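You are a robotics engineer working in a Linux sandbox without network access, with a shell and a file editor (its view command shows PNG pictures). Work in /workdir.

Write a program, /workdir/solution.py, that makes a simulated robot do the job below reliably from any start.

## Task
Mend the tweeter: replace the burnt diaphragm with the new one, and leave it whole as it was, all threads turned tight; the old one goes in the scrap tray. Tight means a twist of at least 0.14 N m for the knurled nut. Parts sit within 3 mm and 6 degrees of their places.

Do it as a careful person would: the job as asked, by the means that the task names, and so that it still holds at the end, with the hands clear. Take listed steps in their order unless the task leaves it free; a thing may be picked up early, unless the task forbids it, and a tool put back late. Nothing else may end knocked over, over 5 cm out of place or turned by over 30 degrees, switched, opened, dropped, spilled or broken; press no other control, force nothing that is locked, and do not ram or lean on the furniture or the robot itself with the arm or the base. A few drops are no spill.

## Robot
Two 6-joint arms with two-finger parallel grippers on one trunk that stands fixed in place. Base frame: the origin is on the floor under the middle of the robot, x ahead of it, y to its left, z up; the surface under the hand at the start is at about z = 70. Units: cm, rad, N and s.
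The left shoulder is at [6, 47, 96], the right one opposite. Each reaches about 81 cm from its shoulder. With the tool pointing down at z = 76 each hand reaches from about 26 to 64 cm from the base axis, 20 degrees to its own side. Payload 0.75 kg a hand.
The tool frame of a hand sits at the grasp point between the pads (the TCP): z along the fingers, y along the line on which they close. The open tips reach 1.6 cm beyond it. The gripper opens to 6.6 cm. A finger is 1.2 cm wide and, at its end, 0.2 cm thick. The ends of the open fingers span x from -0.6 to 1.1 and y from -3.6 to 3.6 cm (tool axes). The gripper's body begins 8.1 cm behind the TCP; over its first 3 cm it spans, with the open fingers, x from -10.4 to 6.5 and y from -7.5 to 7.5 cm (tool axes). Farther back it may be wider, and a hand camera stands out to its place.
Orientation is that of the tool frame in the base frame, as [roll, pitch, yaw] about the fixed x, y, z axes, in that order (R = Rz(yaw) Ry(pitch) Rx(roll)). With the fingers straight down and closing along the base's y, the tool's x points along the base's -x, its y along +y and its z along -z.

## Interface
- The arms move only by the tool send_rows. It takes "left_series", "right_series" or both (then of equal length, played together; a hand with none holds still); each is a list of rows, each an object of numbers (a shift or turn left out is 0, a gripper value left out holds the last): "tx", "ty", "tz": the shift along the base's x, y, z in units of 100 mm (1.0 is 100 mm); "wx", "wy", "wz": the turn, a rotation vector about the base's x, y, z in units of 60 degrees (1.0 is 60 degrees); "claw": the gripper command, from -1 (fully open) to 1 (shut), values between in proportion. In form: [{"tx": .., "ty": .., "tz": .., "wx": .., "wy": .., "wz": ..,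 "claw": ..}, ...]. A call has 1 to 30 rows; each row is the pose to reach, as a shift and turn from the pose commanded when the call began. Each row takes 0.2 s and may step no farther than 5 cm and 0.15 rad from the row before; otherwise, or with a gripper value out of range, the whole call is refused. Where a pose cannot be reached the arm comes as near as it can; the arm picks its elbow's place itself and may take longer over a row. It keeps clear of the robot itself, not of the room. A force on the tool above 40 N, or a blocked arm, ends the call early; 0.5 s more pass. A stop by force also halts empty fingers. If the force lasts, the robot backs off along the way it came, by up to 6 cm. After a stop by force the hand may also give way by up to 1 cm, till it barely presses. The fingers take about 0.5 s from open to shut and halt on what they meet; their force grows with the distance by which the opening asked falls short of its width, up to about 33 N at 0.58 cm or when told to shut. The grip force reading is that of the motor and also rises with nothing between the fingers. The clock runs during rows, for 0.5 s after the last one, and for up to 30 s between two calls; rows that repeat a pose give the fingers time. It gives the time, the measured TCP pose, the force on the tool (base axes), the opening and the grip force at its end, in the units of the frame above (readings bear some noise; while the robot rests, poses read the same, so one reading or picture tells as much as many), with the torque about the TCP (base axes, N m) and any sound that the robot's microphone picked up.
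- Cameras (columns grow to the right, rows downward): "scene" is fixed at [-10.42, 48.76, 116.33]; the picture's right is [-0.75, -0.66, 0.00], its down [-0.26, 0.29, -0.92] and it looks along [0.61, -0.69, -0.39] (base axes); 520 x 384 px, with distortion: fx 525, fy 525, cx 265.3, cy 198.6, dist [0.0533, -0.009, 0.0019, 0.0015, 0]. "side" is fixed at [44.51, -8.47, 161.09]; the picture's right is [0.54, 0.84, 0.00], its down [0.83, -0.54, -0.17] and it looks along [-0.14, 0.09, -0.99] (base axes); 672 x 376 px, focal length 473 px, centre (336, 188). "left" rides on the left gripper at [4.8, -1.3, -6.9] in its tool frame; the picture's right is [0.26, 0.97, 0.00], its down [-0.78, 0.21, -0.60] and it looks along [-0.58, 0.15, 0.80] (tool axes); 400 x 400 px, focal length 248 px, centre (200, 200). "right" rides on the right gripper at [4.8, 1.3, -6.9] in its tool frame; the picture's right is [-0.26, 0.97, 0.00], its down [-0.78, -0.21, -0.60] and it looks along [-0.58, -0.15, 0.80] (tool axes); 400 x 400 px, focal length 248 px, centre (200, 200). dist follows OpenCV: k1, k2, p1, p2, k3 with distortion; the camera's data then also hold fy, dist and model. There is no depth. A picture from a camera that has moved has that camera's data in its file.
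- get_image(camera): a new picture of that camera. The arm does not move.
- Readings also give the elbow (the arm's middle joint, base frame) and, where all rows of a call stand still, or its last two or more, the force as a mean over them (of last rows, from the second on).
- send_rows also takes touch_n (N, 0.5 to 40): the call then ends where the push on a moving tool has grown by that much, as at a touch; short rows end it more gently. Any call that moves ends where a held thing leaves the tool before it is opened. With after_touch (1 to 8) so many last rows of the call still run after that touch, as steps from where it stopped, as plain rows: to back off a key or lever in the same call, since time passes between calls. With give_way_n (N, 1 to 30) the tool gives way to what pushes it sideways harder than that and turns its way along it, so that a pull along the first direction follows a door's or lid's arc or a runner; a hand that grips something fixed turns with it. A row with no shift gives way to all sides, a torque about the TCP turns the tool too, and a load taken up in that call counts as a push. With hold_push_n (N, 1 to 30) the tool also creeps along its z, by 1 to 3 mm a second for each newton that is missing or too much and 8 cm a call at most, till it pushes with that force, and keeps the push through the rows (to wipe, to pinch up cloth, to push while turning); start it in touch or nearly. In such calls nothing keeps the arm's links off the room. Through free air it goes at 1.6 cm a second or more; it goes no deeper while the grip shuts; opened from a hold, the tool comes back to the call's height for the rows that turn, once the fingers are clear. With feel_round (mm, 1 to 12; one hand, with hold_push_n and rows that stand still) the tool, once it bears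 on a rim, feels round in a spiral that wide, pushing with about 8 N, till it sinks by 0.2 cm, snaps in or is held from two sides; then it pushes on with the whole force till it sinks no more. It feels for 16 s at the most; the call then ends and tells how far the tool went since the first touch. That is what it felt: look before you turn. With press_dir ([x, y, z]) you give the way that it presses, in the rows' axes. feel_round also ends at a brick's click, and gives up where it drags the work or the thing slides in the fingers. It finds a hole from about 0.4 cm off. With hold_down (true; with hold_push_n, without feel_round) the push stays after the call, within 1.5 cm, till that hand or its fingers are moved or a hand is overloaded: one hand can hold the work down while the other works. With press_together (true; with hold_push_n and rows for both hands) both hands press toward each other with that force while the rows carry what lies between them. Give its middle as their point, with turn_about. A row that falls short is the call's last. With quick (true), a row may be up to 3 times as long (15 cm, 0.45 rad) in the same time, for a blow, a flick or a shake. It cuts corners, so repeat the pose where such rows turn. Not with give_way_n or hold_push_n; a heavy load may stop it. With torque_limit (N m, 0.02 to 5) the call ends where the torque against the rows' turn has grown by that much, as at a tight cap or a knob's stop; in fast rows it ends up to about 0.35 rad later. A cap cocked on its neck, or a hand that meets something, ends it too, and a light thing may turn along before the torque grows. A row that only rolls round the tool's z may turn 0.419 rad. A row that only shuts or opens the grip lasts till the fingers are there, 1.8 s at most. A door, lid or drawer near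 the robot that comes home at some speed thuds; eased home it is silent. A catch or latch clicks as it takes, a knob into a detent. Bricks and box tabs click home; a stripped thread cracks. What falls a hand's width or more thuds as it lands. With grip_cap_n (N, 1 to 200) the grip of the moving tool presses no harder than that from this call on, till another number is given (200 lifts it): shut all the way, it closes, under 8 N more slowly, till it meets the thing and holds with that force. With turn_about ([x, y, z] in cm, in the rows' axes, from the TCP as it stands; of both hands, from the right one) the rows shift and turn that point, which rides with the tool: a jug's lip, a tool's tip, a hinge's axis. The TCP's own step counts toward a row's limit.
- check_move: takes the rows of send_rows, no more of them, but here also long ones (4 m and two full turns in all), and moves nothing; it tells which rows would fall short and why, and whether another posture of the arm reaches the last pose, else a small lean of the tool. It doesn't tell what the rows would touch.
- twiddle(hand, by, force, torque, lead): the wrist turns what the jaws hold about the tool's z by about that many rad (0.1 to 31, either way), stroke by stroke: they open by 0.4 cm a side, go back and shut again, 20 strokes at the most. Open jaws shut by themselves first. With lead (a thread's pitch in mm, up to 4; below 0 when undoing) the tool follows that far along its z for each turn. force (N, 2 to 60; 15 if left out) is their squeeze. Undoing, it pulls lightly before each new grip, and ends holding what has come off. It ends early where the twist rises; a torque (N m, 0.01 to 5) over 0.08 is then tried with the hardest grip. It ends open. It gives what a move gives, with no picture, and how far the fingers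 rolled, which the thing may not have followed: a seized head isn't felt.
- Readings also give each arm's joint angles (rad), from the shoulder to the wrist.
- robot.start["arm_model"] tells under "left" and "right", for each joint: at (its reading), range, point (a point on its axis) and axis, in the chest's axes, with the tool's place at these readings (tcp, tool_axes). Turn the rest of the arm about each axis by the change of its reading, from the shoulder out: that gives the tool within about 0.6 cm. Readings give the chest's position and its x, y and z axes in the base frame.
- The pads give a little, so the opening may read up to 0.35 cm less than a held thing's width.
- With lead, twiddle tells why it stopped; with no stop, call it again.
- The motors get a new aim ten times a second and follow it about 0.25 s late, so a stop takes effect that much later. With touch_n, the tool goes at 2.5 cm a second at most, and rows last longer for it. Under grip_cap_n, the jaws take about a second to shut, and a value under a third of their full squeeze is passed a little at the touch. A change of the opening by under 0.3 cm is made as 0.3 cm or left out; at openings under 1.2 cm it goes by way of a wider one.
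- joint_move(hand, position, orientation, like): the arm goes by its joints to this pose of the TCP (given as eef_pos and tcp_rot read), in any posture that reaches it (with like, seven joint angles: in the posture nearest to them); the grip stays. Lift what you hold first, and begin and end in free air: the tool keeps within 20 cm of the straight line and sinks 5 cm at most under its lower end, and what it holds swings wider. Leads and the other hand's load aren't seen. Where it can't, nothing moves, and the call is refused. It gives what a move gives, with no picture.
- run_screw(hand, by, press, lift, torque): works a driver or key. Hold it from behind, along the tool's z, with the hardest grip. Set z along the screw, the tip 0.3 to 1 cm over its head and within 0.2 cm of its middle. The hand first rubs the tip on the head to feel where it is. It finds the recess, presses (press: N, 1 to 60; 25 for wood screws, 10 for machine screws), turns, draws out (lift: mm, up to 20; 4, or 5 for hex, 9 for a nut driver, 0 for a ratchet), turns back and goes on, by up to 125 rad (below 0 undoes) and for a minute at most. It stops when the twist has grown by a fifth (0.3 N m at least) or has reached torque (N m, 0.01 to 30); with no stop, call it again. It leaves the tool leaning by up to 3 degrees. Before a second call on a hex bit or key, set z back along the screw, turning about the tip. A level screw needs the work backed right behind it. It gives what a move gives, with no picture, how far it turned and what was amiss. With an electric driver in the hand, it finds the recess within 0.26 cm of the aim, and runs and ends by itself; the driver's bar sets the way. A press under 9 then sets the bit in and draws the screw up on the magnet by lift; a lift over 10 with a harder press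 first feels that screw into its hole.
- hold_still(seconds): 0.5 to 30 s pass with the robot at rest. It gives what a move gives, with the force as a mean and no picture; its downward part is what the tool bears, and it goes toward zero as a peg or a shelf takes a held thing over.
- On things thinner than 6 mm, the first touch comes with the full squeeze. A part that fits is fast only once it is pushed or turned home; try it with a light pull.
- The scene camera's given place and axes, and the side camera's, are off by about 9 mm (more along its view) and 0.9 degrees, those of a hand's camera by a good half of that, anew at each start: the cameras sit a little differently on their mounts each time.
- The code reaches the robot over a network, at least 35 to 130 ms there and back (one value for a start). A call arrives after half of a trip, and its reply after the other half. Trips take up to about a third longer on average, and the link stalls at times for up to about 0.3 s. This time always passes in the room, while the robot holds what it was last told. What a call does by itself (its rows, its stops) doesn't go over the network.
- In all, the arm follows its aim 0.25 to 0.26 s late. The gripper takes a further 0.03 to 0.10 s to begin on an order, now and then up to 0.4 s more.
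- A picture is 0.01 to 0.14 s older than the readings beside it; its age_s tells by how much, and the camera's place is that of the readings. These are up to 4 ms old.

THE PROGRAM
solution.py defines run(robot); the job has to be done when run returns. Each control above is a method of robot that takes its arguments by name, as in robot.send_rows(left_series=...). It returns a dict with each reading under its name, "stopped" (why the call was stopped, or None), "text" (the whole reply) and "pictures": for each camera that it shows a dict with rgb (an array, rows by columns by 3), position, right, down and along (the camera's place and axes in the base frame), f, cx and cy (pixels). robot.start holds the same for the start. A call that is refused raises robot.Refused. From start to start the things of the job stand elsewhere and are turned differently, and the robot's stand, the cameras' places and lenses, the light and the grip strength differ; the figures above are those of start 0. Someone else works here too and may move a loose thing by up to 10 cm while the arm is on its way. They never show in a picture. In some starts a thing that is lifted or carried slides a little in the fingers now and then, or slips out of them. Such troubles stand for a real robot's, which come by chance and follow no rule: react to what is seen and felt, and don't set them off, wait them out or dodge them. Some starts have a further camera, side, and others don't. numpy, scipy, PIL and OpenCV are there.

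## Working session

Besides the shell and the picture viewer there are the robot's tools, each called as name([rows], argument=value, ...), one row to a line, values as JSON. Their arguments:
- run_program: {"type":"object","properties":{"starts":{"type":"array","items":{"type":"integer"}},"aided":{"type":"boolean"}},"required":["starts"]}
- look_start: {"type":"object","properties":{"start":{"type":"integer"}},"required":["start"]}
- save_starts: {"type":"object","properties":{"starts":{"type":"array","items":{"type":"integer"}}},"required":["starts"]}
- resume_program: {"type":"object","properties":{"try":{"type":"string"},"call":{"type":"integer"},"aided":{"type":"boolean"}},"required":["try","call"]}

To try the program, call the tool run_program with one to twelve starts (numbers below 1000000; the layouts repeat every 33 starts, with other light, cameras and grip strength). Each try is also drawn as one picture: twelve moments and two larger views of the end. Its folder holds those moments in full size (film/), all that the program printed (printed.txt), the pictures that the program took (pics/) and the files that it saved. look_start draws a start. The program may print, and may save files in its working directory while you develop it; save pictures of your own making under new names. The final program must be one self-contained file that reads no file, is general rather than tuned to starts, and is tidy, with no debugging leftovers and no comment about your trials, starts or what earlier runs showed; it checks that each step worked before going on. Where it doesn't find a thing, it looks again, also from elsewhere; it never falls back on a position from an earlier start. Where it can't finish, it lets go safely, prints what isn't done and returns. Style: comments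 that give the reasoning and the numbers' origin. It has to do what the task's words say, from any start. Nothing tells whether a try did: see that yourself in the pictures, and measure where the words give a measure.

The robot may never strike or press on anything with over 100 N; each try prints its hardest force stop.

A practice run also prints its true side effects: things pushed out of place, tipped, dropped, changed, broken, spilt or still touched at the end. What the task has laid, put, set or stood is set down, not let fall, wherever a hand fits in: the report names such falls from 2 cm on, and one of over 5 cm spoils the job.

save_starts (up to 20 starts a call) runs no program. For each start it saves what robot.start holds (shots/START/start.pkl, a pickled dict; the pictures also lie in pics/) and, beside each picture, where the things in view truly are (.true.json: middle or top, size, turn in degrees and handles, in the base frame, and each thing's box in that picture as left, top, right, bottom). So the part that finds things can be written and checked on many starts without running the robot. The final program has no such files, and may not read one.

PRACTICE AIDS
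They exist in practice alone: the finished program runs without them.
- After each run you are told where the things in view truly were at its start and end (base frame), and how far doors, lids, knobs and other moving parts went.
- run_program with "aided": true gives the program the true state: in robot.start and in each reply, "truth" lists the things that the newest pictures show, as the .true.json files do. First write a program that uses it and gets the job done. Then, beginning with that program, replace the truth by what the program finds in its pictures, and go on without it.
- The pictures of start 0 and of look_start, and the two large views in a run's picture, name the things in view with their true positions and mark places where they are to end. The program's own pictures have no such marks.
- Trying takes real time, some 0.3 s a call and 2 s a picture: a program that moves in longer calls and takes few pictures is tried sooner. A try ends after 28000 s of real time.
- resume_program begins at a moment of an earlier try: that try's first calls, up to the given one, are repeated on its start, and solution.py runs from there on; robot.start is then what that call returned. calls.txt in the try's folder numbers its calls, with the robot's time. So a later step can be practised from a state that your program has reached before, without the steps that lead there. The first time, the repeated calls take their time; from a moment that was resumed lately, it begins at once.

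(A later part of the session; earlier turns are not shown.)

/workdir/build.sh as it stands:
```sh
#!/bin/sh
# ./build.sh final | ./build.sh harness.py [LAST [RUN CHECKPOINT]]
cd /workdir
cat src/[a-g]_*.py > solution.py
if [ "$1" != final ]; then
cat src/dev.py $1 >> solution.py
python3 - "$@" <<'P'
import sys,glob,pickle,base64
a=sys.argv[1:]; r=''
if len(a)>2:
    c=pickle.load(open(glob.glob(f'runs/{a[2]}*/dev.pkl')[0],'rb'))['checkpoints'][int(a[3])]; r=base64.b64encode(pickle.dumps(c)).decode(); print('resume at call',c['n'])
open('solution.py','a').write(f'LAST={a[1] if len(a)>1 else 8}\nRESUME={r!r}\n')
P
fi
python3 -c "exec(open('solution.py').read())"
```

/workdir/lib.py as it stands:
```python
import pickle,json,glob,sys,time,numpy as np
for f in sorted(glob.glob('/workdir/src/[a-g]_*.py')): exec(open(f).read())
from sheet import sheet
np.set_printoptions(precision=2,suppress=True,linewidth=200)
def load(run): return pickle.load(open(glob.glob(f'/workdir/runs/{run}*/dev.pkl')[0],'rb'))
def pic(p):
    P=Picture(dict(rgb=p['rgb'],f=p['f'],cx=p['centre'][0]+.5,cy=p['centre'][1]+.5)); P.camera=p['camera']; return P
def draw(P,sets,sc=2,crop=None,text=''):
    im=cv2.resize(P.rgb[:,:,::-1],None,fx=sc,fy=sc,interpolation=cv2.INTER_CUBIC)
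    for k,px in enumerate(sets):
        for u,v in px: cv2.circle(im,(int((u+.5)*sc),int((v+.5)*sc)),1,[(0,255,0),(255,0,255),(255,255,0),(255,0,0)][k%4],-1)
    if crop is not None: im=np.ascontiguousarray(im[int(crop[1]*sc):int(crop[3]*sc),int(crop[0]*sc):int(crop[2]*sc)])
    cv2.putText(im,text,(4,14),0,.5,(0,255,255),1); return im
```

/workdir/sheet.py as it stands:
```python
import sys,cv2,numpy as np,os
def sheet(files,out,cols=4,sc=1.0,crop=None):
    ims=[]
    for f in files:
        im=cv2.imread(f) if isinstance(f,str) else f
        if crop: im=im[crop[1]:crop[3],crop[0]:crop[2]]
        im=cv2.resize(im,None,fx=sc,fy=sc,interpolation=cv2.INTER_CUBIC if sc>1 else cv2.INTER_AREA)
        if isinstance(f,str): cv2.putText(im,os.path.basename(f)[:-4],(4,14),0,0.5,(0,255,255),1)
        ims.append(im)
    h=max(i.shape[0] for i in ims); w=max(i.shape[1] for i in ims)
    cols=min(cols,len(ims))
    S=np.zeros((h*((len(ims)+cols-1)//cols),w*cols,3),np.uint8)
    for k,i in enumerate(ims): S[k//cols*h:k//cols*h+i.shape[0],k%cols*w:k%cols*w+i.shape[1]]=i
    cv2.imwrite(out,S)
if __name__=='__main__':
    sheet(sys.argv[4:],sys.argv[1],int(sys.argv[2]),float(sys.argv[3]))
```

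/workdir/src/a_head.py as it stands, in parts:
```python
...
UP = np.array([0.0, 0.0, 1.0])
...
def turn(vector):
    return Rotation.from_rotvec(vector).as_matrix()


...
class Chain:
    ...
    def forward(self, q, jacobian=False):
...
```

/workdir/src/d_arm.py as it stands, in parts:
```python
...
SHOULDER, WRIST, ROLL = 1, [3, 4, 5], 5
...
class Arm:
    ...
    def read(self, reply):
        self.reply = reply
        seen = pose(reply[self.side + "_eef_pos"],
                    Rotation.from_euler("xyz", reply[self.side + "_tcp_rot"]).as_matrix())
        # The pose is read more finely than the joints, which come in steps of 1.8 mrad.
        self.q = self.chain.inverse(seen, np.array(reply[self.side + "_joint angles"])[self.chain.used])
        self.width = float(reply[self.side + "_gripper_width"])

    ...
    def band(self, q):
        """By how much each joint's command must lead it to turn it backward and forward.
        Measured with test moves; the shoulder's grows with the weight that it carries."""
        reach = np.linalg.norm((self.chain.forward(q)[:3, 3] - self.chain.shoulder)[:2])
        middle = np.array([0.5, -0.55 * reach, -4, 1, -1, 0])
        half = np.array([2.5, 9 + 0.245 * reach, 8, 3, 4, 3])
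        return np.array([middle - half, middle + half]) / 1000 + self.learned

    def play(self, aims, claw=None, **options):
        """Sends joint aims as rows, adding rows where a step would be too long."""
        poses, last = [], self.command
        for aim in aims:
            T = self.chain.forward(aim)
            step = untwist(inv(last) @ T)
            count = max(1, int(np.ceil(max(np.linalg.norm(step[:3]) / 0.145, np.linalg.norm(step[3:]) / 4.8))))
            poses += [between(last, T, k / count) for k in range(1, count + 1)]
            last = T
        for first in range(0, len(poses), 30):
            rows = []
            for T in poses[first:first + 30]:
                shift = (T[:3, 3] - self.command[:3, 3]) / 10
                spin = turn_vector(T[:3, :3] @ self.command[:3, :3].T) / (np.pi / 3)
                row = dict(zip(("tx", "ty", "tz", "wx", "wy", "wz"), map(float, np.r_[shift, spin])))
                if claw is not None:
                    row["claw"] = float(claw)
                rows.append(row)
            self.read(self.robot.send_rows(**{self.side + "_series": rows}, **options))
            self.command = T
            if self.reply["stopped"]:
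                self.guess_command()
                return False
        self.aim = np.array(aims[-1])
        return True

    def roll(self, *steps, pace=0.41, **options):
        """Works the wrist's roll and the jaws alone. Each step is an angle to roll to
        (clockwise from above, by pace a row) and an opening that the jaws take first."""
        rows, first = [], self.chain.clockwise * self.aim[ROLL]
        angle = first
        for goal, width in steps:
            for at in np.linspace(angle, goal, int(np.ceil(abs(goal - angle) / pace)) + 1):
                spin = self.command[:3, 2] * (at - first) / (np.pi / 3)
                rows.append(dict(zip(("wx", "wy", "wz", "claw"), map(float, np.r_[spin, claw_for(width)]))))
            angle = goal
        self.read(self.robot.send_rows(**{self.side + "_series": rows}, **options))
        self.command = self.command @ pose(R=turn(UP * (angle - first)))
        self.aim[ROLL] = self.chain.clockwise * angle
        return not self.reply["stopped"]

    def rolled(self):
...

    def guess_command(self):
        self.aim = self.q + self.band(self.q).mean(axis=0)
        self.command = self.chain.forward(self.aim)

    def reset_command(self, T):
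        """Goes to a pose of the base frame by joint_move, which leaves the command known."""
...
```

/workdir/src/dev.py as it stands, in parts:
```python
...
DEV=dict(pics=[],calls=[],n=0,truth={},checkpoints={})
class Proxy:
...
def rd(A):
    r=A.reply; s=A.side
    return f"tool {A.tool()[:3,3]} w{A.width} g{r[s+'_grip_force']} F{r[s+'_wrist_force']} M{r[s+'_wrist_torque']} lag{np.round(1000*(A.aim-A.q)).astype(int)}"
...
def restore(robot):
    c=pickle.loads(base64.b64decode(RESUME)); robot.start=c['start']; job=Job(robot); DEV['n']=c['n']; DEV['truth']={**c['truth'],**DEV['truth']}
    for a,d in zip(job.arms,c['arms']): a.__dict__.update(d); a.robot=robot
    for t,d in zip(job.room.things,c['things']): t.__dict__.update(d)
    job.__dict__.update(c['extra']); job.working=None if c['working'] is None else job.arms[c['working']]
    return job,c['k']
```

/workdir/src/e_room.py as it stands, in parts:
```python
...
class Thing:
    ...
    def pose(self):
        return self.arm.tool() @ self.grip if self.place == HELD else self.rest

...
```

```bash
cd /workdir && awk '/checkpoint 0/{f=1} f' runs/011_start0/printed.txt | cut -c1-220 | head -125
```

```text
=== checkpoint 0 at call 27 t=39.1
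#27 t=39.1 PLAN left nut aside: left grasp yaw -30 lean 0 -> [-8.5 12.5  0. ] y-0.0 t0.0 aside
   #29 t=41.6 pic 12 l magnet 1.00/60 innov mm [ 0.2 -0.4  0.3] deg [-0.1 -0.1 -0. ]
   #33 t=46.0 settle True calls 4 miss mm [0.9 1.2 0.1] deg [ 0.1  0.  -0.1]
   #36 t=49.6 settle True calls 2 miss mm [ 0.2  0.5 -0.3] deg [ 0.  -0.1  0.2]
   #37 t=49.6 pic 13 l magnet 0.98/55 innov mm [ 0.1  0.  -0.4] deg [-0. -0. -0.]
   #39 t=53.2 roll 2.842 tool [0.01 2.91 7.95] w3.4 g0.2 F[6.5, -7.9, 0.2] M[0.19, 0.07, -0.02] lag[  0 -34   3   1  -7  -8] nut [0.  3.  5.6] y-0 t0
   #40 t=57.2 roll -2.837 tool [0.03 2.94 7.93] w2.05 g33.2 F[9.5, -12.2, 3.8] M[0.17, 0.33, -0.02] lag[  1 -22 -20   1  13  13] nut [0.  3.  5.7] y-38 t0
   #41 t=61.2 roll 2.842 tool [-0.01  3.01  7.9 ] w3.36 g0.1 F[2.0, -3.1, -0.8] M[0.04, 0.04, 0.05] lag[  1 -22 -22   2  11  -8] nut [0.  3.  5.7] y-37 t0
   #42 t=65.3 roll -2.839 tool [-0.    3.01  8.  ] w2.07 g33.1 F[-2.0, 3.7, 1.2] M[-0.08, -0.15, -0.04] lag[  1 -23 -17   3   5  11] nut [0.  3.  5.7] y-72 t0
   #43 t=69.1 roll 2.837 tool [0.09 2.77 8.49] w3.38 g0.1 F[-1.9, 3.2, 0.1] M[-0.01, 0.01, -0.02] lag[  0 -22  -2   2  -2 -13] nut [0.  3.  5.7] y-71 t0
   #44 t=70.2 settle True calls 1 miss mm [ 0.3  0.7 -0.9] deg [0.  0.2 0.3]
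   #46 t=75.7 roll -2.837 tool [0.09 2.8  8.43] w2.05 g32.7 F[3.0, -2.7, 1.8] M[0.08, -0.05, -0.04] lag[  2 -27  -2  -4   1  13] nut [0.  3.  5.8] y-107 t0
   #47 t=79.5 roll 2.840 tool [-0.04  2.92  8.2 ] w3.36 g0.1 F[-1.9, 2.1, -0.9] M[-0.06, 0.01, 0.0] lag[  1 -28  -9   0   1 -10] nut [0.  3.  5.8] y-107 t0
   #48 t=83.6 roll -2.836 tool [0.02 2.99 8.27] w2.05 g32.6 F[7.3, -8.8, 6.4] M[0.21, 0.35, -0.01] lag[  2 -24 -14  -1   3  14] nut [0.  3.  5.9] y-142 t0
   #49 t=87.4 roll 2.840 tool [0.11 2.79 8.75] w3.33 g0.1 F[-1.3, 2.1, 0.9] M[0.02, -0.03, 0.0] lag[  1 -22  -3   1  -2 -10] nut [0.  3.  5.9] y-141 t0
   #50 t=88.5 settle True calls 1 miss mm [ 0.1  0.3 -0.4] deg [-0.2  0.2  0.2]
   #52 t=93.8 roll -2.836 tool [-0.1   3.1   8.08] w2.05 g33.1 F[-9.9, 11.5, 0.0] M[-0.07, -0.04, -0.03] lag[  2 -34  -4   0  -9  14] nut [-0.05  3.    6.  ] y-177 t0
   #53 t=97.6 roll 2.841 tool [-0.01  2.94  8.2 ] w3.36 g0.0 F[-4.0, 3.9, -1.0] M[-0.1, -0.03, 0.0] lag[  0 -33  -3   2  -2  -9] nut [-0.05  3.    5.9 ] y-177 t0
   #54 t=101.7 roll -2.833 tool [-0.06  2.93  8.26] w2.07 g32.8 F[-7.0, 8.8, 0.1] M[-0.02, -0.15, -0.04] lag[  0 -29  -8   1   0  17] nut [-0.05  3.    6.  ] y147 t0
   #55 t=105.7 roll 2.841 tool [-0.11  2.95  8.17] w3.38 g0.0 F[5.3, -5.7, -1.3] M[0.1, 0.15, 0.03] lag[ -1 -30  -8   1  -1  -9] nut [-0.05  3.    6.  ] y147 t0
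   #56 t=109.8 roll -2.837 tool [0.01 2.95 8.73] w2.07 g33.5 F[-0.3, 1.4, 1.7] M[0.16, 0.19, -0.02] lag[  1 -31  11   0 -21  13] nut [0.05 3.   6.6 ] y113 t1
   #57 t=110.8 push to [0.01 2.95 9.23] tool [-0.02  2.94  9.17] w2.07 g33.7 F[0.0, -0.8, -4.4] M[-0.2, -0.09, -0.01] lag[  0 -61  -4   3  -2  -4]
   #58 t=112.3 push to [-0.02  2.94 10.35] tool [ 0.01  2.9  10.37] w2.07 g32.8 F[1.9, -2.6, -4.6] M[-0.18, -0.1, 0.03] lag[  2 -59  -4   0   0   1]
   #59 t=112.3 pic 14 l magnet 1.00/39 innov mm [0.2 0.3 0.2] deg [-0.   0.  -0.6]
   #59 t=112.3 pic 14 left nut (in the hand) 0.94/36 [-0.01  3.02  8.15] y-0.6 t0.1 d[-0.04  0.04  0.4 ]  true [0.05 2.9  8.2 ] y114 t1
   #61 t=118.0 pic 15 left nut (in the hand) 0.92/36 [-8.78 12.54  1.21] y-0.1 t0.2 d[-0.01  0.01  0.03]  true [-8.78 12.56  1.3 ] y-25 t1
   #62 t=119.3 settle True calls 1 miss mm [0.2 0.7 0.1] deg [ 0.2 -0.2 -0. ]
   #63 t=120.9 push to [-8.56 12.51  1.96] tool [-8.45 12.61  2.1 ] w2.07 g33.0 F[-2.7, 2.9, 4.6] M[0.07, 0.13, 0.03] lag[  2  -6  -2   1 -10   0]
   #64 t=122.2 push to [-8.56 12.51  1.71] tool [-8.44 12.59  2.1 ] w2.07 g32.7 F[-2.9, 5.3, 9.8] M[0.3, 0.09, -0.04] lag[  3  -1  -2   1 -14  -1]
   #67 t=124.9 pic 16 left nut (aside) 0.87/52 [-8.44 12.61 -0.07] y0.2 t0.2 d[-0.06  0.03 -0.07]  true [-8.48 12.65  0.  ] y-25 t0
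=== checkpoint 1 at call 67 t=124.9
#67 t=124.9 PLAN left nut on the studs: left grasp yaw -30 lean 0 -> [0.   3.   5.63] y-30.0 t0.0 on the studs
   #69 t=126.1 pic 17 left nut (aside) 0.87/52 [-8.43 12.58 -0.1 ] y0.2 t0.2 d[ 0.   -0.03 -0.03]  true [-8.48 12.65  0.  ] y-25 t0
   #71 t=127.7 pic 18 left nut (aside) 0.94/51 [-8.43 12.6  -0.13] y0.2 t0.4 d[ 0.01  0.02 -0.03]  true [-8.48 12.65  0.  ] y-25 t0
   #72 t=129.2 shut tool [-8.32 12.56  1.97] w2.07 g33.2 F[3.2, -3.0, 0.3] M[0.15, 0.16, -0.01] lag[  1 -29  -2  -3   3   3]
   #73 t=130.8 push to [-8.32 12.56  3.17] tool [-8.28 12.56  3.11] w2.07 g33.2 F[5.1, -5.6, -4.3] M[-0.18, -0.1, 0.02] lag[  0 -46  -8   2  14  -2]
   #74 t=130.8 pic 19 left nut (in the hand) 0.89/35 [-8.31 12.59  1.04] y0.2 t2.4 d[ 0.06 -0.02  0.02]  true [-8.38 12.65  1.1 ] y-24 t1
   #76 t=134.7 pic 20 l magnet 1.00/60 innov mm [ 0.2 -0.1 -0.1] deg [ 0.   0.1 -0.1]
   #76 t=134.7 pic 20 left nut (in the hand) 0.94/35 [0.09 3.07 7.91] y-29.8 t1.6 d[-0.01  0.02  0.01]  true [0.05 3.   7.9 ] y-52 t2
   #78 t=137.0 settle True calls 2 miss mm [-0.4  1.   0.6] deg [ 0.1 -0.1 -0.1]
   #79 t=137.0 pic 21 l magnet 1.00/61 innov mm [ 0.1 -0.   0. ] deg [ 0.  0. -0.]
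   #79 t=137.0 pic 21 left nut (in the hand) 0.94/35 [0.12 2.81 7.28] y-29.9 t0.1 d[ 0.   -0.   -0.01]  true [0.15 2.8  7.3 ] y-52 t0
   #84 t=142.7 settle True calls 5 miss mm [-0.2  0.1 -0.1] deg [-0.1 -0.2 -0.1]
   #85 t=142.7 pic 22 l magnet 1.00/61 innov mm [ 0.1 -0.2  0. ] deg [ 0. -0. -0.]
   #85 t=142.7 pic 22 left nut (in the hand) 0.94/35 [0.12 2.87 7.37] y-29.9 t0.2 d[ 0. -0.  0.]  true [0.05 2.9  7.4 ] y-52 t0
   #86 t=144.9 sink 0.97 tool [0.1  2.81 8.87] w2.07 g33.5 F[-2.5, 2.0, 2.0] M[0.08, 0.06, 0.03] lag[ 0 -8 -6 -1  2  0]
   #87 t=144.9 pic 23 l magnet 0.98/60 innov mm [0.1 0.  0. ] deg [ 0.  0. -0.]
   #87 t=144.9 pic 23 left nut (in the hand) 0.97/34 [0.07 2.91 6.81] y-29.9 t0.6 d[-0.01  0.01  0.01]  true [0.05 2.9  6.8 ] y-52 t0
   #88 t=146.5 push to [0.03 2.92 9.71] tool [0.03 2.78 9.94] w2.07 g33.2 F[11.2, -13.4, -2.4] M[0.17, 0.1, 0.03] lag[ -1 -67  21   1 -20  -6]
   #89 t=146.5 pic 24 l magnet 0.98/61 innov mm [ 0.1  0.  -0.1] deg [0. 0. 0.]
   #89 t=146.5 pic 24 left nut (in the hand) 0.97/34 [0.01 2.86 7.87] y-29.8 t0.2 d[ 0. -0. -0.]  true [-0.05  2.8   7.9 ] y-52 t1
   #91 t=148.8 settle True calls 2 miss mm [-0.5  0.4  0.9] deg [-0.2 -0.2  0.3]
   #92 t=148.8 pic 25 l magnet 1.00/60 innov mm [ 0.  -0.   0.2] deg [-0.  0.  0.]
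   #92 t=148.8 pic 25 left nut (in the hand) 0.97/34 [0.12 2.87 7.28] y-30.3 t0.3 d[0. 0. 0.]  true [0.05 2.8  7.3 ] y-53 t0
   #93 t=150.0 settle True calls 1 miss mm [ 0.1 -0.2  0.1] deg [-0.4 -0.2  0.2]
   #94 t=150.0 pic 26 l magnet 1.00/60 innov mm [0.2 0.1 0.2] deg [ 0. -0.  0.]
   #94 t=150.0 pic 26 left nut (in the hand) 0.97/34 [0.09 2.93 7.35] y-30.2 t0.5 d[0. 0. 0.]  true [0.05 2.9  7.4 ] y-53 t0
   #95 t=152.1 sink 0.95 tool [0.08 2.9  8.57] w2.07 g33.2 F[-6.0, 8.4, 1.1] M[-0.08, -0.04, 0.0] lag[  0 -10  -7  -1   4   3]
   #96 t=152.1 pic 27 l magnet 1.00/58 innov mm [-0.1 -0.1 -0.1] deg [ 0.  0. -0.]
   #96 t=152.1 pic 27 left nut (in the hand) 0.97/34 [0.03 2.99 6.49] y-30.2 t0.9 d[ 0.   -0.   -0.01]  true [0.05 3.   6.5 ] y-53 t0
   #97 t=153.7 push to [0.03 2.93 7.9 ] tool [0.12 2.9  8.15] w2.07 g32.8 F[9.8, -12.2, -1.6] M[0.3, 0.18, -0.05] lag[  1 -59   7   1 -11   4]
   #98 t=153.7 pic 28 l magnet 0.98/57 innov mm [-0.4 -0.  -0.4] deg [0.  0.  0.1]
   #98 t=153.7 pic 28 left nut (in the hand) 0.94/36 [0.04 2.99 6.04] y-29.9 t0.1 d[-0.02  0.03  0.  ]  true [0.05 3.   6.1 ] y-52 t0
   #99 t=156.1 roll 2.836 tool [-0.03  3.07  8.14] w2.12 g7.8 F[-5.3, 6.4, -4.5] M[-0.04, -0.06, 0.03] lag[  1 -55   2   2 -17 -14] nut [0. 3. 6.] y156 t0
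   #101 t=161.0 roll -2.839 tool [0.03 3.03 8.2 ] w3.31 g0.0 F[-3.8, 5.7, -1.5] M[-0.15, -0.12, 0.01] lag[  0 -36  -5   1  -2  11] nut [0. 3. 6.] y156 t0
   #102 t=165.6 roll 2.835 tool [-0.05  3.07  8.21] w2.12 g7.8 F[-8.6, 9.8, -0.5] M[-0.17, -0.12, 0.02] lag[  0 -36  -4   0  -7 -15] nut [0.05 3.   6.  ] y-160 t0
   #103 t=169.3 roll -2.842 tool [-0.02  3.12  7.92] w3.31 g0.0 F[8.2, -10.5, -1.4] M[0.14, 0.12, -0.01] lag[  0 -35 -16   1   6   8] nut [0.05 3.   6.  ] y-161 t0
   #104 t=174.1 roll 2.836 tool [-0.03  3.09  8.16] w2.12 g7.8 F[2.4, -2.8, -4.7] M[0.08, 0.04, 0.04] lag[  0 -32 -14  -1   2 -14] nut [0.  3.  5.9] y-114 t0
   #105 t=177.8 roll -2.834 tool [0.01 3.04 8.06] w3.31 g0.0 F[-3.3, 5.0, -1.8] M[-0.14, -0.09, 0.02] lag[  0 -34 -13  -1   6  16] nut [0.  3.  5.9] y-114 t0
   #106 t=182.6 roll 2.839 tool [0.04 3.05 8.4 ] w2.12 g8.0 F[1.4, -2.5, -3.7] M[0.12, 0.09, 0.05] lag[  1 -31  -7  -1  -4 -11] nut [0.  3.  5.8] y-68 t0
   #107 t=186.5 roll -2.839 tool [0.12 3.   8.47] w3.31 g0.0 F[-2.4, 3.4, -0.5] M[-0.07, -0.05, 0.0] lag[  1 -31  -6   0  -1  11] nut [0.  3.  5.8] y-68 t0
   #109 t=188.6 settle True calls 2 miss mm [-0.8 -0.6  1.3] deg [-0.1 -0.1 -0.3]
   #111 t=194.3 roll 2.838 tool [0.2  2.97 8.2 ] w2.12 g8.0 F[8.0, -11.3, 2.3] M[0.16, 0.14, 0.0] lag[  1 -27 -11  -1   8 -12] nut [0.  3.  5.8] y-24 t0
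   #112 t=198.2 roll -2.838 tool [0.18 3.04 8.32] w3.31 g0.2 F[-5.6, 5.9, -0.6] M[-0.14, -0.11, 0.0] lag[  1 -26  -9   1   1  12] nut [0.  3.  5.8] y-24 t0
   #118 t=204.6 settle True calls 6 miss mm [-0.5  0.  -0.1] deg [ 0.1  0.3 -0.2]
   #120 t=210.5 roll 2.836 tool [0.03 3.   8.15] w2.14 g8.7 F[-9.5, 12.7, -6.9] M[-0.14, -0.2, -0.01] lag[ -1 -31  -6   2  -3 -14] nut [0.  3.  5.7] y22 t0
   #121 t=214.3 roll -2.836 tool [0.07 3.02 8.03] w3.33 g0.0 F[6.8, -7.6, -1.3] M[0.07, 0.15, 0.02] lag[  1 -35  -2  -1  -4  14] nut [0.  3.  5.7] y21 t0
   #122 t=219.0 roll 2.837 tool [-0.01  3.05  8.24] w2.14 g8.7 F[-8.1, 10.1, -5.4] M[-0.11, -0.16, 0.04] lag[ -1 -25 -15   2   0 -13] nut [0.  3.  5.7] y68 t1
   #123 t=223.0 roll -2.844 tool [0.07 2.94 8.25] w3.36 g0.0 F[0.2, -1.0, -1.0] M[-0.02, 0.01, -0.03] lag[  0 -26 -13  -1   5   6] nut [0.  3.  5.6] y66 t0
   #132 t=232.5 settle True calls 9 miss mm [ 0.8 -0.  -0.6] deg [ 0.   0.1 -0.1]
   #134 t=238.5 roll 2.846 tool [0.1  3.01 8.16] w2.14 g4.8 F[-2.4, 3.7, -1.3] M[-0.05, -0.06, 0.05] lag[  2 -20 -20   2   7  -4] nut [0.05 3.   5.6 ] y-51 t0
   #135 t=242.3 roll -2.835 tool [-0.02  2.88  8.15] w3.31 g0.1 F[-1.3, 0.0, -0.4] M[0.07, 0.02, 0.01] lag[  0 -23 -16   0   5  15] nut [0.05 3.   5.6 ] y-51 t0
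   #140 t=247.7 settle True calls 5 miss mm [0.5 0.3 0.5] deg [-0.3  0.   0.3]
   #142 t=253.0 STOPPED stopped in row 12 (left hand): the held thing left the tool; the commanded pose is now the measured one
   #142 t=253.0 roll 0.501 tool [-0.23  2.87  8.34] w0.0 g26.4 F[-7.4, 9.8, 0.4] M[-0.21, -0.08, -0.01] lag[   -3   -19   -11    -1    -8 -2349] nut [0.05 3.   5.6 ] y-51 t0
   #143 t=255.4 roll -2.322 tool [-1.96  1.47  7.58] w3.38 g0.2 F[5.0, -20.0, 1.6] M[0.11, 0.15, -0.24] lag[  -33    -5   -66   -24    55 -2322] nut [0.06 3.2  5.7 ] y-53 t5
   #159 t=270.4 settle False calls 16 miss mm [18.8 17.8 -5.5] deg [  3.   -3.  -43.1]
   #161 t=273.4 roll -1.657 tool [ 0.34  3.23 10.16] w0.0 g25.8 F[-13.6, 15.4, 3.5] M[-0.17, -0.15, 0.06] lag[  -38   -78   231   -73  -195 -1657] nut [0.05 3.   5.6 ] y-54 t0
   #162 t=274.4 roll -1.620 tool [0.24 3.38 9.47] w0.0 g26.4 F[-0.6, 1.0, 2.9] M[0.11, 0.17, -0.01] lag[  -38   -84   220   -72  -188 -1650] nut [0.05 3.   5.6 ] y-54 t0
   #163 t=275.5 roll -1.593 tool [0.23 3.35 9.41] w0.0 g25.7 F[-4.7, 5.9, 3.5] M[0.04, 0.09, 0.01] lag[  -38   -88   226   -73  -190 -1653] nut [0.05 3.   5.6 ] y-54 t0
   #164 t=276.6 roll -1.568 tool [0.21 3.33 9.4 ] w0.0 g26.0 F[-2.8, 2.9, 3.5] M[0.13, 0.11, 0.02] lag[  -41   -87   223   -66  -188 -1658] nut [0.05 3.   5.6 ] y-54 t0
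   #165 t=277.8 roll -1.536 tool [ 0.29  3.24 10.22] w0.0 g26.0 F[-4.0, 4.9, 4.9] M[0.09, 0.13, -0.02] lag[  -41   -79   235   -66  -201 -1656] nut [0.05 3.   5.6 ] y-54 t0
   #166 t=278.9 roll -1.506 tool [0.13 3.44 9.31] w0.0 g25.9 F[-6.5, 7.3, 3.2] M[-0.07, -0.01, 0.02] lag[  -41   -82   209   -67  -185 -1656] nut [0.05 3.   5.6 ] y-54 t0
   #167 t=279.9 roll -1.506 tool [0.13 3.43 9.32] w0.0 g25.7 F[-6.4, 7.2, 3.2] M[-0.03, 0.0, 0.0] lag[  -41   -83   212   -67  -186 -1686] nut [0.05 3.   5.6 ] y-54 t0
   #168 t=281.0 roll -1.473 tool [0.12 3.43 9.32] w0.0 g26.1 F[-8.8, 9.0, 2.6] M[-0.11, -0.03, 0.03] lag[  -41   -80   207   -66  -183 -1683] nut [0.05 3.   5.6 ] y-54 t0
   #169 t=282.1 roll -1.453 tool [ 0.22  3.24 10.31] w0.0 g25.8 F[-3.5, 4.8, 4.3] M[0.13, 0.15, 0.03] lag[  -44   -83   246   -59  -211 -1693] nut [0.05 3.   5.6 ] y-54 t0
   #170 t=283.1 roll -1.422 tool [ 0.24  3.27 10.36] w0.0 g26.4 F[-4.2, 4.7, 4.8] M[0.14, 0.11, 0.03] lag[  -44   -78   238   -58  -207 -1692] nut [0.05 3.   5.6 ] y-54 t0
   #171 t=284.1 roll -1.392 tool [ 0.17  3.33 10.22] w0.0 g26.0 F[-2.3, 3.3, 5.1] M[0.16, 0.16, 0.04] lag[  -44   -81   239   -58  -210 -1692] nut [0.05 3.   5.6 ] y-54 t0
   #172 t=285.2 roll -1.357 tool [ 0.16  3.34 10.13] w0.0 g26.2 F[-4.0, 3.5, 3.3] M[0.08, 0.13, -0.02] lag[  -44   -81   237   -59  -209 -1687] nut [0.05 3.   5.6 ] y-54 t0
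   #173 t=286.5 roll -1.334 tool [ 0.22  3.38 10.26] w0.0 g25.6 F[-3.6, 4.1, 4.7] M[0.1, 0.1, 0.05] lag[  -45   -84   246   -51  -215 -1694] nut [0.05 3.   5.6 ] y-54 t0
   #174 t=287.5 roll -1.299 tool [ 0.21  3.4  10.44] w0.0 g25.9 F[-4.1, 3.5, 4.2] M[0.12, 0.18, -0.01] lag[  -46   -76   237   -51  -214 -1689] nut [0.05 3.   5.6 ] y-54 t0
   #175 t=288.6 roll -1.273 tool [ 0.17  3.44 10.32] w0.0 g26.2 F[-5.0, 5.6, 4.2] M[0.07, 0.07, -0.01] lag[  -45   -78   237   -51  -214 -1693] nut [0.05 3.   5.6 ] y-54 t0
   #176 t=289.6 roll -1.239 tool [ 0.25  3.51 10.29] w0.0 g25.8 F[-7.2, 9.5, 4.1] M[-0.11, -0.04, 0.0] lag[  -46   -76   231   -45  -210 -1689] nut [0.05 3.   5.6 ] y-54 t0
   #177 t=290.7 roll -1.214 tool [ 0.24  3.52 10.28] w0.0 g26.1 F[-6.6, 8.2, 4.9] M[-0.04, 0.02, 0.02] lag[  -46   -76   230   -44  -211 -1694] nut [0.05 3.   5.6 ] y-54 t0
   #178 t=291.7 roll -1.181 tool [ 0.23  3.52 10.27] w0.0 g25.4 F[-8.0, 9.7, 4.0] M[-0.08, -0.06, 0.04] lag[  -46   -80   239   -45  -216 -1691] nut [0.05 3.   5.6 ] y-54 t0
   #179 t=292.8 roll -1.150 tool [ 0.17  3.48 10.26] w0.0 g25.6 F[-5.4, 5.2, 4.9] M[0.12, 0.02, 0.01] lag[  -49   -77   233   -40  -212 -1690] nut [0.05 3.   5.6 ] y-54 t0
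   #180 t=293.8 roll -1.127 tool [ 0.15  3.49 10.24] w0.0 g26.2 F[-4.3, 4.9, 5.0] M[0.04, 0.04, 0.03] lag[  -49   -78   234   -41  -214 -1697] nut [0.05 3.   5.6 ] y-54 t0
   #181 t=294.9 roll -1.101 tool [ 0.07  3.56 10.1 ] w0.0 g26.0 F[-11.9, 13.7, 3.6] M[-0.25, -0.08, 0.02] lag[  -51   -78   230   -34  -215 -1701] nut [0.05 3.   5.6 ] y-54 t0
   #182 t=295.9 roll -1.067 tool [ 0.07  3.56 10.12] w0.0 g25.7 F[-1.3, 2.7, 4.5] M[0.13, 0.14, 0.01] lag[  -52   -82   237   -34  -219 -1697] nut [0.05 3.   5.6 ] y-54 t0
   #183 t=297.0 roll -1.036 tool [-0.11  3.75  9.23] w0.0 g25.3 F[-2.5, 2.9, 2.3] M[0.01, 0.04, 0.05] lag[  -52   -84   212   -33  -205 -1696] nut [0.05 3.   5.6 ] y-54 t0
   #184 t=298.1 roll -1.036 tool [-0.12  3.75  9.23] w0.0 g25.6 F[-3.0, 3.0, 3.6] M[0.02, 0.06, 0.0] lag[  -53   -86   215   -32  -208 -1726] nut [0.05 3.   5.6 ] y-54 t0
   #185 t=299.4 roll -1.008 tool [ 0.02  3.5  10.36] w0.0 g25.7 F[-5.0, 6.2, 4.4] M[0.13, 0.09, 0.07] lag[  -55   -80   242   -26  -225 -1728] nut [0.05 3.   5.6 ] y-54 t0
   #186 t=300.4 roll -0.982 tool [ 0.02  3.51 10.26] w0.0 g25.6 F[-3.8, 4.7, 3.7] M[0.11, 0.14, -0.01] lag[  -55   -77   231   -26  -218 -1732] nut [0.05 3.   5.6 ] y-54 t0
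   #187 t=301.5 roll -0.946 tool [-0.23  3.84  8.97] w0.0 g25.4 F[0.3, -0.1, 3.8] M[0.17, 0.18, -0.02] lag[  -55   -88   209   -25  -207 -1726] nut [0.05 3.   5.6 ] y-54 t0
   #188 t=302.6 roll -0.923 tool [-0.    3.64 10.29] w0.0 g25.9 F[-3.9, 4.9, 3.8] M[0.08, 0.12, 0.04] lag[  -55   -88   255   -23  -238 -1733] nut [0.05 3.   5.6 ] y-54 t0
   #189 t=303.6 roll -0.889 tool [-0.03  3.68  9.99] w0.0 g25.5 F[-11.2, 14.3, 3.2] M[-0.16, -0.08, 0.02] lag[  -56   -76   221   -20  -215 -1729] nut [0.05 3.   5.6 ] y-54 t0
   #190 t=304.6 roll -0.867 tool [-0.11  3.58 10.02] w0.0 g25.8 F[-11.7, 15.3, 4.0] M[-0.16, -0.11, 0.01] lag[  -59   -80   231   -19  -221 -1737] nut [0.05 3.   5.6 ] y-54 t0
   #191 t=305.9 roll -0.831 tool [ 0.1   3.38 11.03] w0.0 g25.5 F[-6.0, 6.9, 5.5] M[0.15, 0.11, -0.01] lag[  -60   -79   262   -13  -238 -1731] nut [0.05 3.   5.6 ] y-54 t0
   #192 t=306.9 roll -0.810 tool [ 0.06  3.44 10.95] w0.0 g26.6 F[-10.6, 14.2, 5.7] M[-0.07, -0.05, 0.01] lag[  -60   -73   246   -12  -231 -1740] nut [0.05 3.   5.6 ] y-54 t0
   #193 t=308.0 roll -0.774 tool [ 0.06  3.44 10.94] w0.0 g26.0 F[-7.2, 8.7, 5.6] M[0.1, 0.13, -0.01] lag[  -60   -77   255   -12  -236 -1734] nut [0.05 3.   5.6 ] y-54 t0
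   #194 t=309.2 roll -0.751 tool [ 0.09  3.45 10.94] w0.0 g25.9 F[-8.1, 11.1, 5.2] M[0.06, 0.0, 0.02] lag[  -62   -74   248    -6  -232 -1741] nut [0.05 3.   5.6 ] y-54 t0
   #195 t=310.3 roll -0.714 tool [ 0.09  3.45 10.94] w0.0 g25.5 F[-5.8, 7.1, 5.7] M[0.17, 0.11, 0.03] lag[  -62   -78   256    -6  -237 -1734] nut [0.05 3.   5.6 ] y-54 t0
   #196 t=311.4 roll -0.694 tool [-0.14  3.74  9.63] w0.0 g25.3 F[-0.7, 2.0, 4.2] M[0.17, 0.17, -0.01] lag[  -64   -86   228     0  -222 -1744] nut [0.05 3.   5.6 ] y-54 t0
   #197 t=312.4 roll -0.657 tool [-0.12  3.67  9.73] w0.0 g25.2 F[-10.8, 14.1, 3.4] M[-0.16, -0.1, 0.04] lag[  -65   -81   222     0  -215 -1737] nut [0.05 3.   5.6 ] y-54 t0
```

```bash
cd /workdir && python3 - <<'P'
s=open('src/d_arm.py').read()
s=s.replace('''            self.read(self.robot.send_rows(**{self.side + "_series": rows}, **options))
            self.command = T
            if self.reply["stopped"]:
                self.guess_command()
                return False
''','''            if not self.send(rows, T, **options):
                return False
''')
s=s.replace('''        self.read(self.robot.send_rows(**{self.side + "_series": rows}, **options))
        self.command = self.command @ pose(R=turn(UP * (angle - first)))
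        self.aim[ROLL] = self.chain.clockwise * angle
        return not self.reply["stopped"]
''','''        self.aim[ROLL] = self.chain.clockwise * angle
        return self.send(rows, self.command @ pose(R=turn(UP * (angle - first))), **options)
''')
s=s.replace('''    def guess_command(self):
        self.aim = self.q + self.band(self.q).mean(axis=0)
        self.command = self.chain.forward(self.aim)

''','')
s=s.replace('''    def play(self, aims, claw=None, **options):''','''    def send(self, rows, end, **options):
        """Sends rows that end at a commanded pose. A stop makes the measured pose the command."""
        self.read(self.robot.send_rows(**{self.side + "_series": rows}, **options))
        self.command = end
        if self.reply["stopped"]:
            self.aim = self.q.copy()
            self.command = self.chain.forward(self.aim)
        return not self.reply["stopped"]

    def play(self, aims, claw=None, **options):''')
open('src/d_arm.py','w').write(s)
P
cat > x5.py <<'E'
import json
def run(robot):
    robot=Proxy(robot)
    try:
        now=robot.start
        job,first=restore(robot); DEV['job']=job; A=job.arms[0]; A.read(now); A.aim=np.array(AIM); A.aim[5]=-2.85*A.chain.clockwise; A.command=A.chain.forward(A.aim)
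        print(rd(A))
        EXPERIMENT(job,A,robot)
    except Exception: print(traceback.format_exc())
def EXPERIMENT(job,A,robot):
    A.roll((-2.85,0),(-2.85,0),grip_cap_n=200)
    A.roll((-2.5,0))
    for k in range(1,40):
        if not A.roll((-2.5+.04*k,0)): break
        if abs(A.reply['right_wrist_torque'][2])>0.9: break
        if k==20: print(A.reply['text'])
    print(robot.hold_still(seconds=2)['text'])
E
python3 - <<'P'
from lib import *
D=load('011_start4'); c=[c for c in D['calls'] if c['call']<=99][-1]; print(c['call'],c['aim'])
open('x5.py','a').write(f"AIM={c['aim'].tolist()}\n")
P
./build.sh x5.py 2 011_start4 1; sed -n 95,103p runs/011_start4/calls.txt
```

```text
91 [ 0.98  0.97  0.83  0.02  1.26 -2.85]
resume at call 64
95 176.7 s send_rows
96 181.3 s send_rows
97 185.0 s send_rows
98 189.6 s send_rows
99 193.4 s send_rows
100 194.4 s send_rows
101 195.2 s send_rows
102 201.2 s send_rows
103 204.9 s send_rows
```

resume_program(try="011_start4", call=99, aided=true)

```text
start 4: the program ran to its end; ended at 236 s after 42 calls; force stops 0; side effects: hd nut0 is still touched; picture: runs/012_start4/film.png
truly, at the start (base frame, cm): new diaphragm middle [38.2, -20.3, 72.0], turned -13.0 degrees; black back cover middle [38.5, -2.0, 76.0], turned -90.0 degrees; knurled nut middle [38.5, 1.0, 77.5], turned -90.0 degrees; knurled nut middle [38.5, -5.0, 77.5], turned -90.0 degrees; burnt diaphragm middle [38.5, -2.0, 75.2], turned -90.0 degrees; scrap top [39.5, 13.0, 71.6], turned -90.0 degrees; scrap tray middle [39.5, 13.0, 72.6], turned -90.0 degrees; tweeter leaflet middle [56.0, -2.0, 84.5], turned -90.0 degrees; driver magnet middle [38.5, -2.0, 74.6], turned -90.0 degrees; service board middle [46.0, -2.0,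 71.0], turned -90.0 degrees; small yellow t-shirt middle [36.2, -42.1, 72.6], its own corners (two of the hem, then the upper outer ends) [[38.0, -42.9, 70.1], [34.6, -37.1, 70.1], [32.4, -33.4, 70.5], [42.8, -49.4, 70.1]], the middle of its top edge [36.1, -30.6, 70.1], 24% lying open
truly, at the end (base frame, cm): new diaphragm middle [38.2, -20.3, 72.0], turned -13.0 degrees; black back cover middle [38.5, -2.0, 76.0], turned -91.0 degrees; knurled nut middle [38.6, 1.0, 77.5], turned -145.0 degrees; knurled nut middle [38.4, -5.0, 77.5], turned -91.0 degrees; burnt diaphragm middle [38.5, -2.0, 75.3], turned -91.0 degrees; scrap top [39.5, 13.0, 71.6], turned -90.0 degrees; driver magnet middle [38.5, -2.0, 74.7], turned -91.0 degrees; service board middle [46.0, -2.0, 71.0], turned -90.0 degrees; scrap tray middle [39.5, 13.0, 72.6], turned -90.0 degrees; tweeter leaflet middle [56.0, -2.0, 84.5], turned -90.0 degrees; small yellow t-shirt middle [36.2, -42.1, 72.6], its own corners (two of the hem, then the upper outer ends) [[38.0, -42.9, 70.1], [34.6, -37.1, 70.1], [32.4, -33.4, 70.5], [42.8, -49.4, 70.1]], the middle of its top edge [36.1, -30.6, 70.1], 24% lying open
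 w2.05 g32.8 F[-4.5, -10.8, -0.4] M[0.21, -0.09, 0.29] lag[  2 -27  -6   7  -3  25] nut [0.05 3.   5.6 ] y-53 t0
   #96 t=224.5 roll -1.322 tool [0.23 2.86 8.08] w2.05 g32.9 F[4.5, 2.4, 3.3] M[-0.15, 0.18, 0.29] lag[  2 -26 -10   9   0  22] nut [0.05 3.   5.6 ] y-54 t0
   #97 t=225.7 roll -1.273 tool [0.21 2.79 8.11] w2.05 g33.2 F[-5.2, -10.9, -1.2] M[0.19, -0.33, 0.19] lag[  2 -23 -13  11   0  13] nut [0.05 3.   5.6 ] y-54 t0
   #98 t=226.6 roll -1.240 tool [0.25 2.78 8.1 ] w2.05 g33.2 F[6.3, 5.1, 4.2] M[-0.32, 0.1, 0.19] lag[  4 -26  -7   7  -5  20] nut [0.05 3.   5.6 ] y-54 t0
   #99 t=227.6 roll -1.193 tool [0.26 2.74 8.1 ] w2.01 g32.9 F[2.2, -2.6, 3.6] M[0.06, 0.05, 0.2] lag[  4 -27  -6   9  -8  13] nut [0.05 3.   5.6 ] y-54 t0
   #100 t=228.6 roll -1.162 tool [0.26 2.73 8.1 ] w2.01 g33.0 F[-5.1, -11.3, 0.2] M[0.15, -0.1, 0.21] lag[  4 -27  -7   9  -8  22] nut [0.05 3.   5.6 ] y-54 t0
   #101 t=229.5 roll -1.128 tool [0.28 2.7  8.1 ] w2.01 g32.8 F[-1.8, -5.2, 2.3] M[0.0, -0.11, 0.31] lag[  5 -27  -7   8  -8  28] nut [0.05 3.   5.6 ] y-54 t0
   #102 t=230.5 roll -1.087 tool [0.29 2.64 8.08] w2.01 g32.2 F[-5.8, -12.9, 0.3] M[0.16, -0.14, 0.24] lag[  5 -26  -9   8  -9  27] nut [0.05 3.   5.6 ] y-54 t0
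   #103 t=231.4 roll -1.037 tool [0.29 2.61 8.07] w1.98 g32.7 F[0.4, -3.7, 4.7] M[-0.05, 0.06, 0.11] lag[  6 -27  -7   8 -11  17] nut [0.05 3.   5.6 ] y-54 t0
   #104 t=232.4 roll -0.997 tool [0.28 2.55 8.08] w1.95 g33.3 F[6.3, 5.2, 7.8] M[-0.4, 0.19, 0.12] lag[  6 -25 -10   8 -11  17] nut [0.05 3.   5.6 ] y-54 t0
   #105 t=233.3 roll -0.957 tool [0.28 2.53 8.08] w1.95 g33.3 F[1.0, -2.4, 7.4] M[0.0, 0.12, 0.15] lag[  6 -23 -15   8  -7  17] nut [0.05 3.   5.6 ] y-54 t0
time: 235.9
left_eef_pos: [30.15, 29.59, 97.54]
left_tcp_rot: [-3.115, 0.038, -3.128]
left_wrist_force: [0.1, 1.3, 0.6]
left_mean force: [0.2, 0.14, -0.11]
left_wrist_torque: [-0.02, -0.03, 0.01]
left_gripper_width: 5.89
left_grip_force: 0.1
left_joint angles: [0.625, -0.188, 0.0, 2.066, -0.002, 1.216, 0.639]
left_elbow: [6.19, 46.89, 126.59]
right_eef_pos: [38.39, 1.08, 79.27]
right_tcp_rot: [-3.119, 0.026, -1.22]
right_wrist_force: [-3.6, -8.3, 2.3]
right_mean force: [0.74, -2.89, 5.02]
right_wrist_torque: [-0.03, 0.12, 0.12]
right_gripper_width: 1.92
right_grip_force: 33.2
right_joint angles: [0.976, 0.995, 0.0, 0.848, 0.009, 1.265, -0.949]
right_elbow: [21.91, -23.52, 107.31]
chest position: [-0.0, -0.03, 95.98]
chest axes: [[1.0, 0.0, 0.0001], [0.0, 1.0, 0.0002], [-0.0001, -0.0002, 1.0]]
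```

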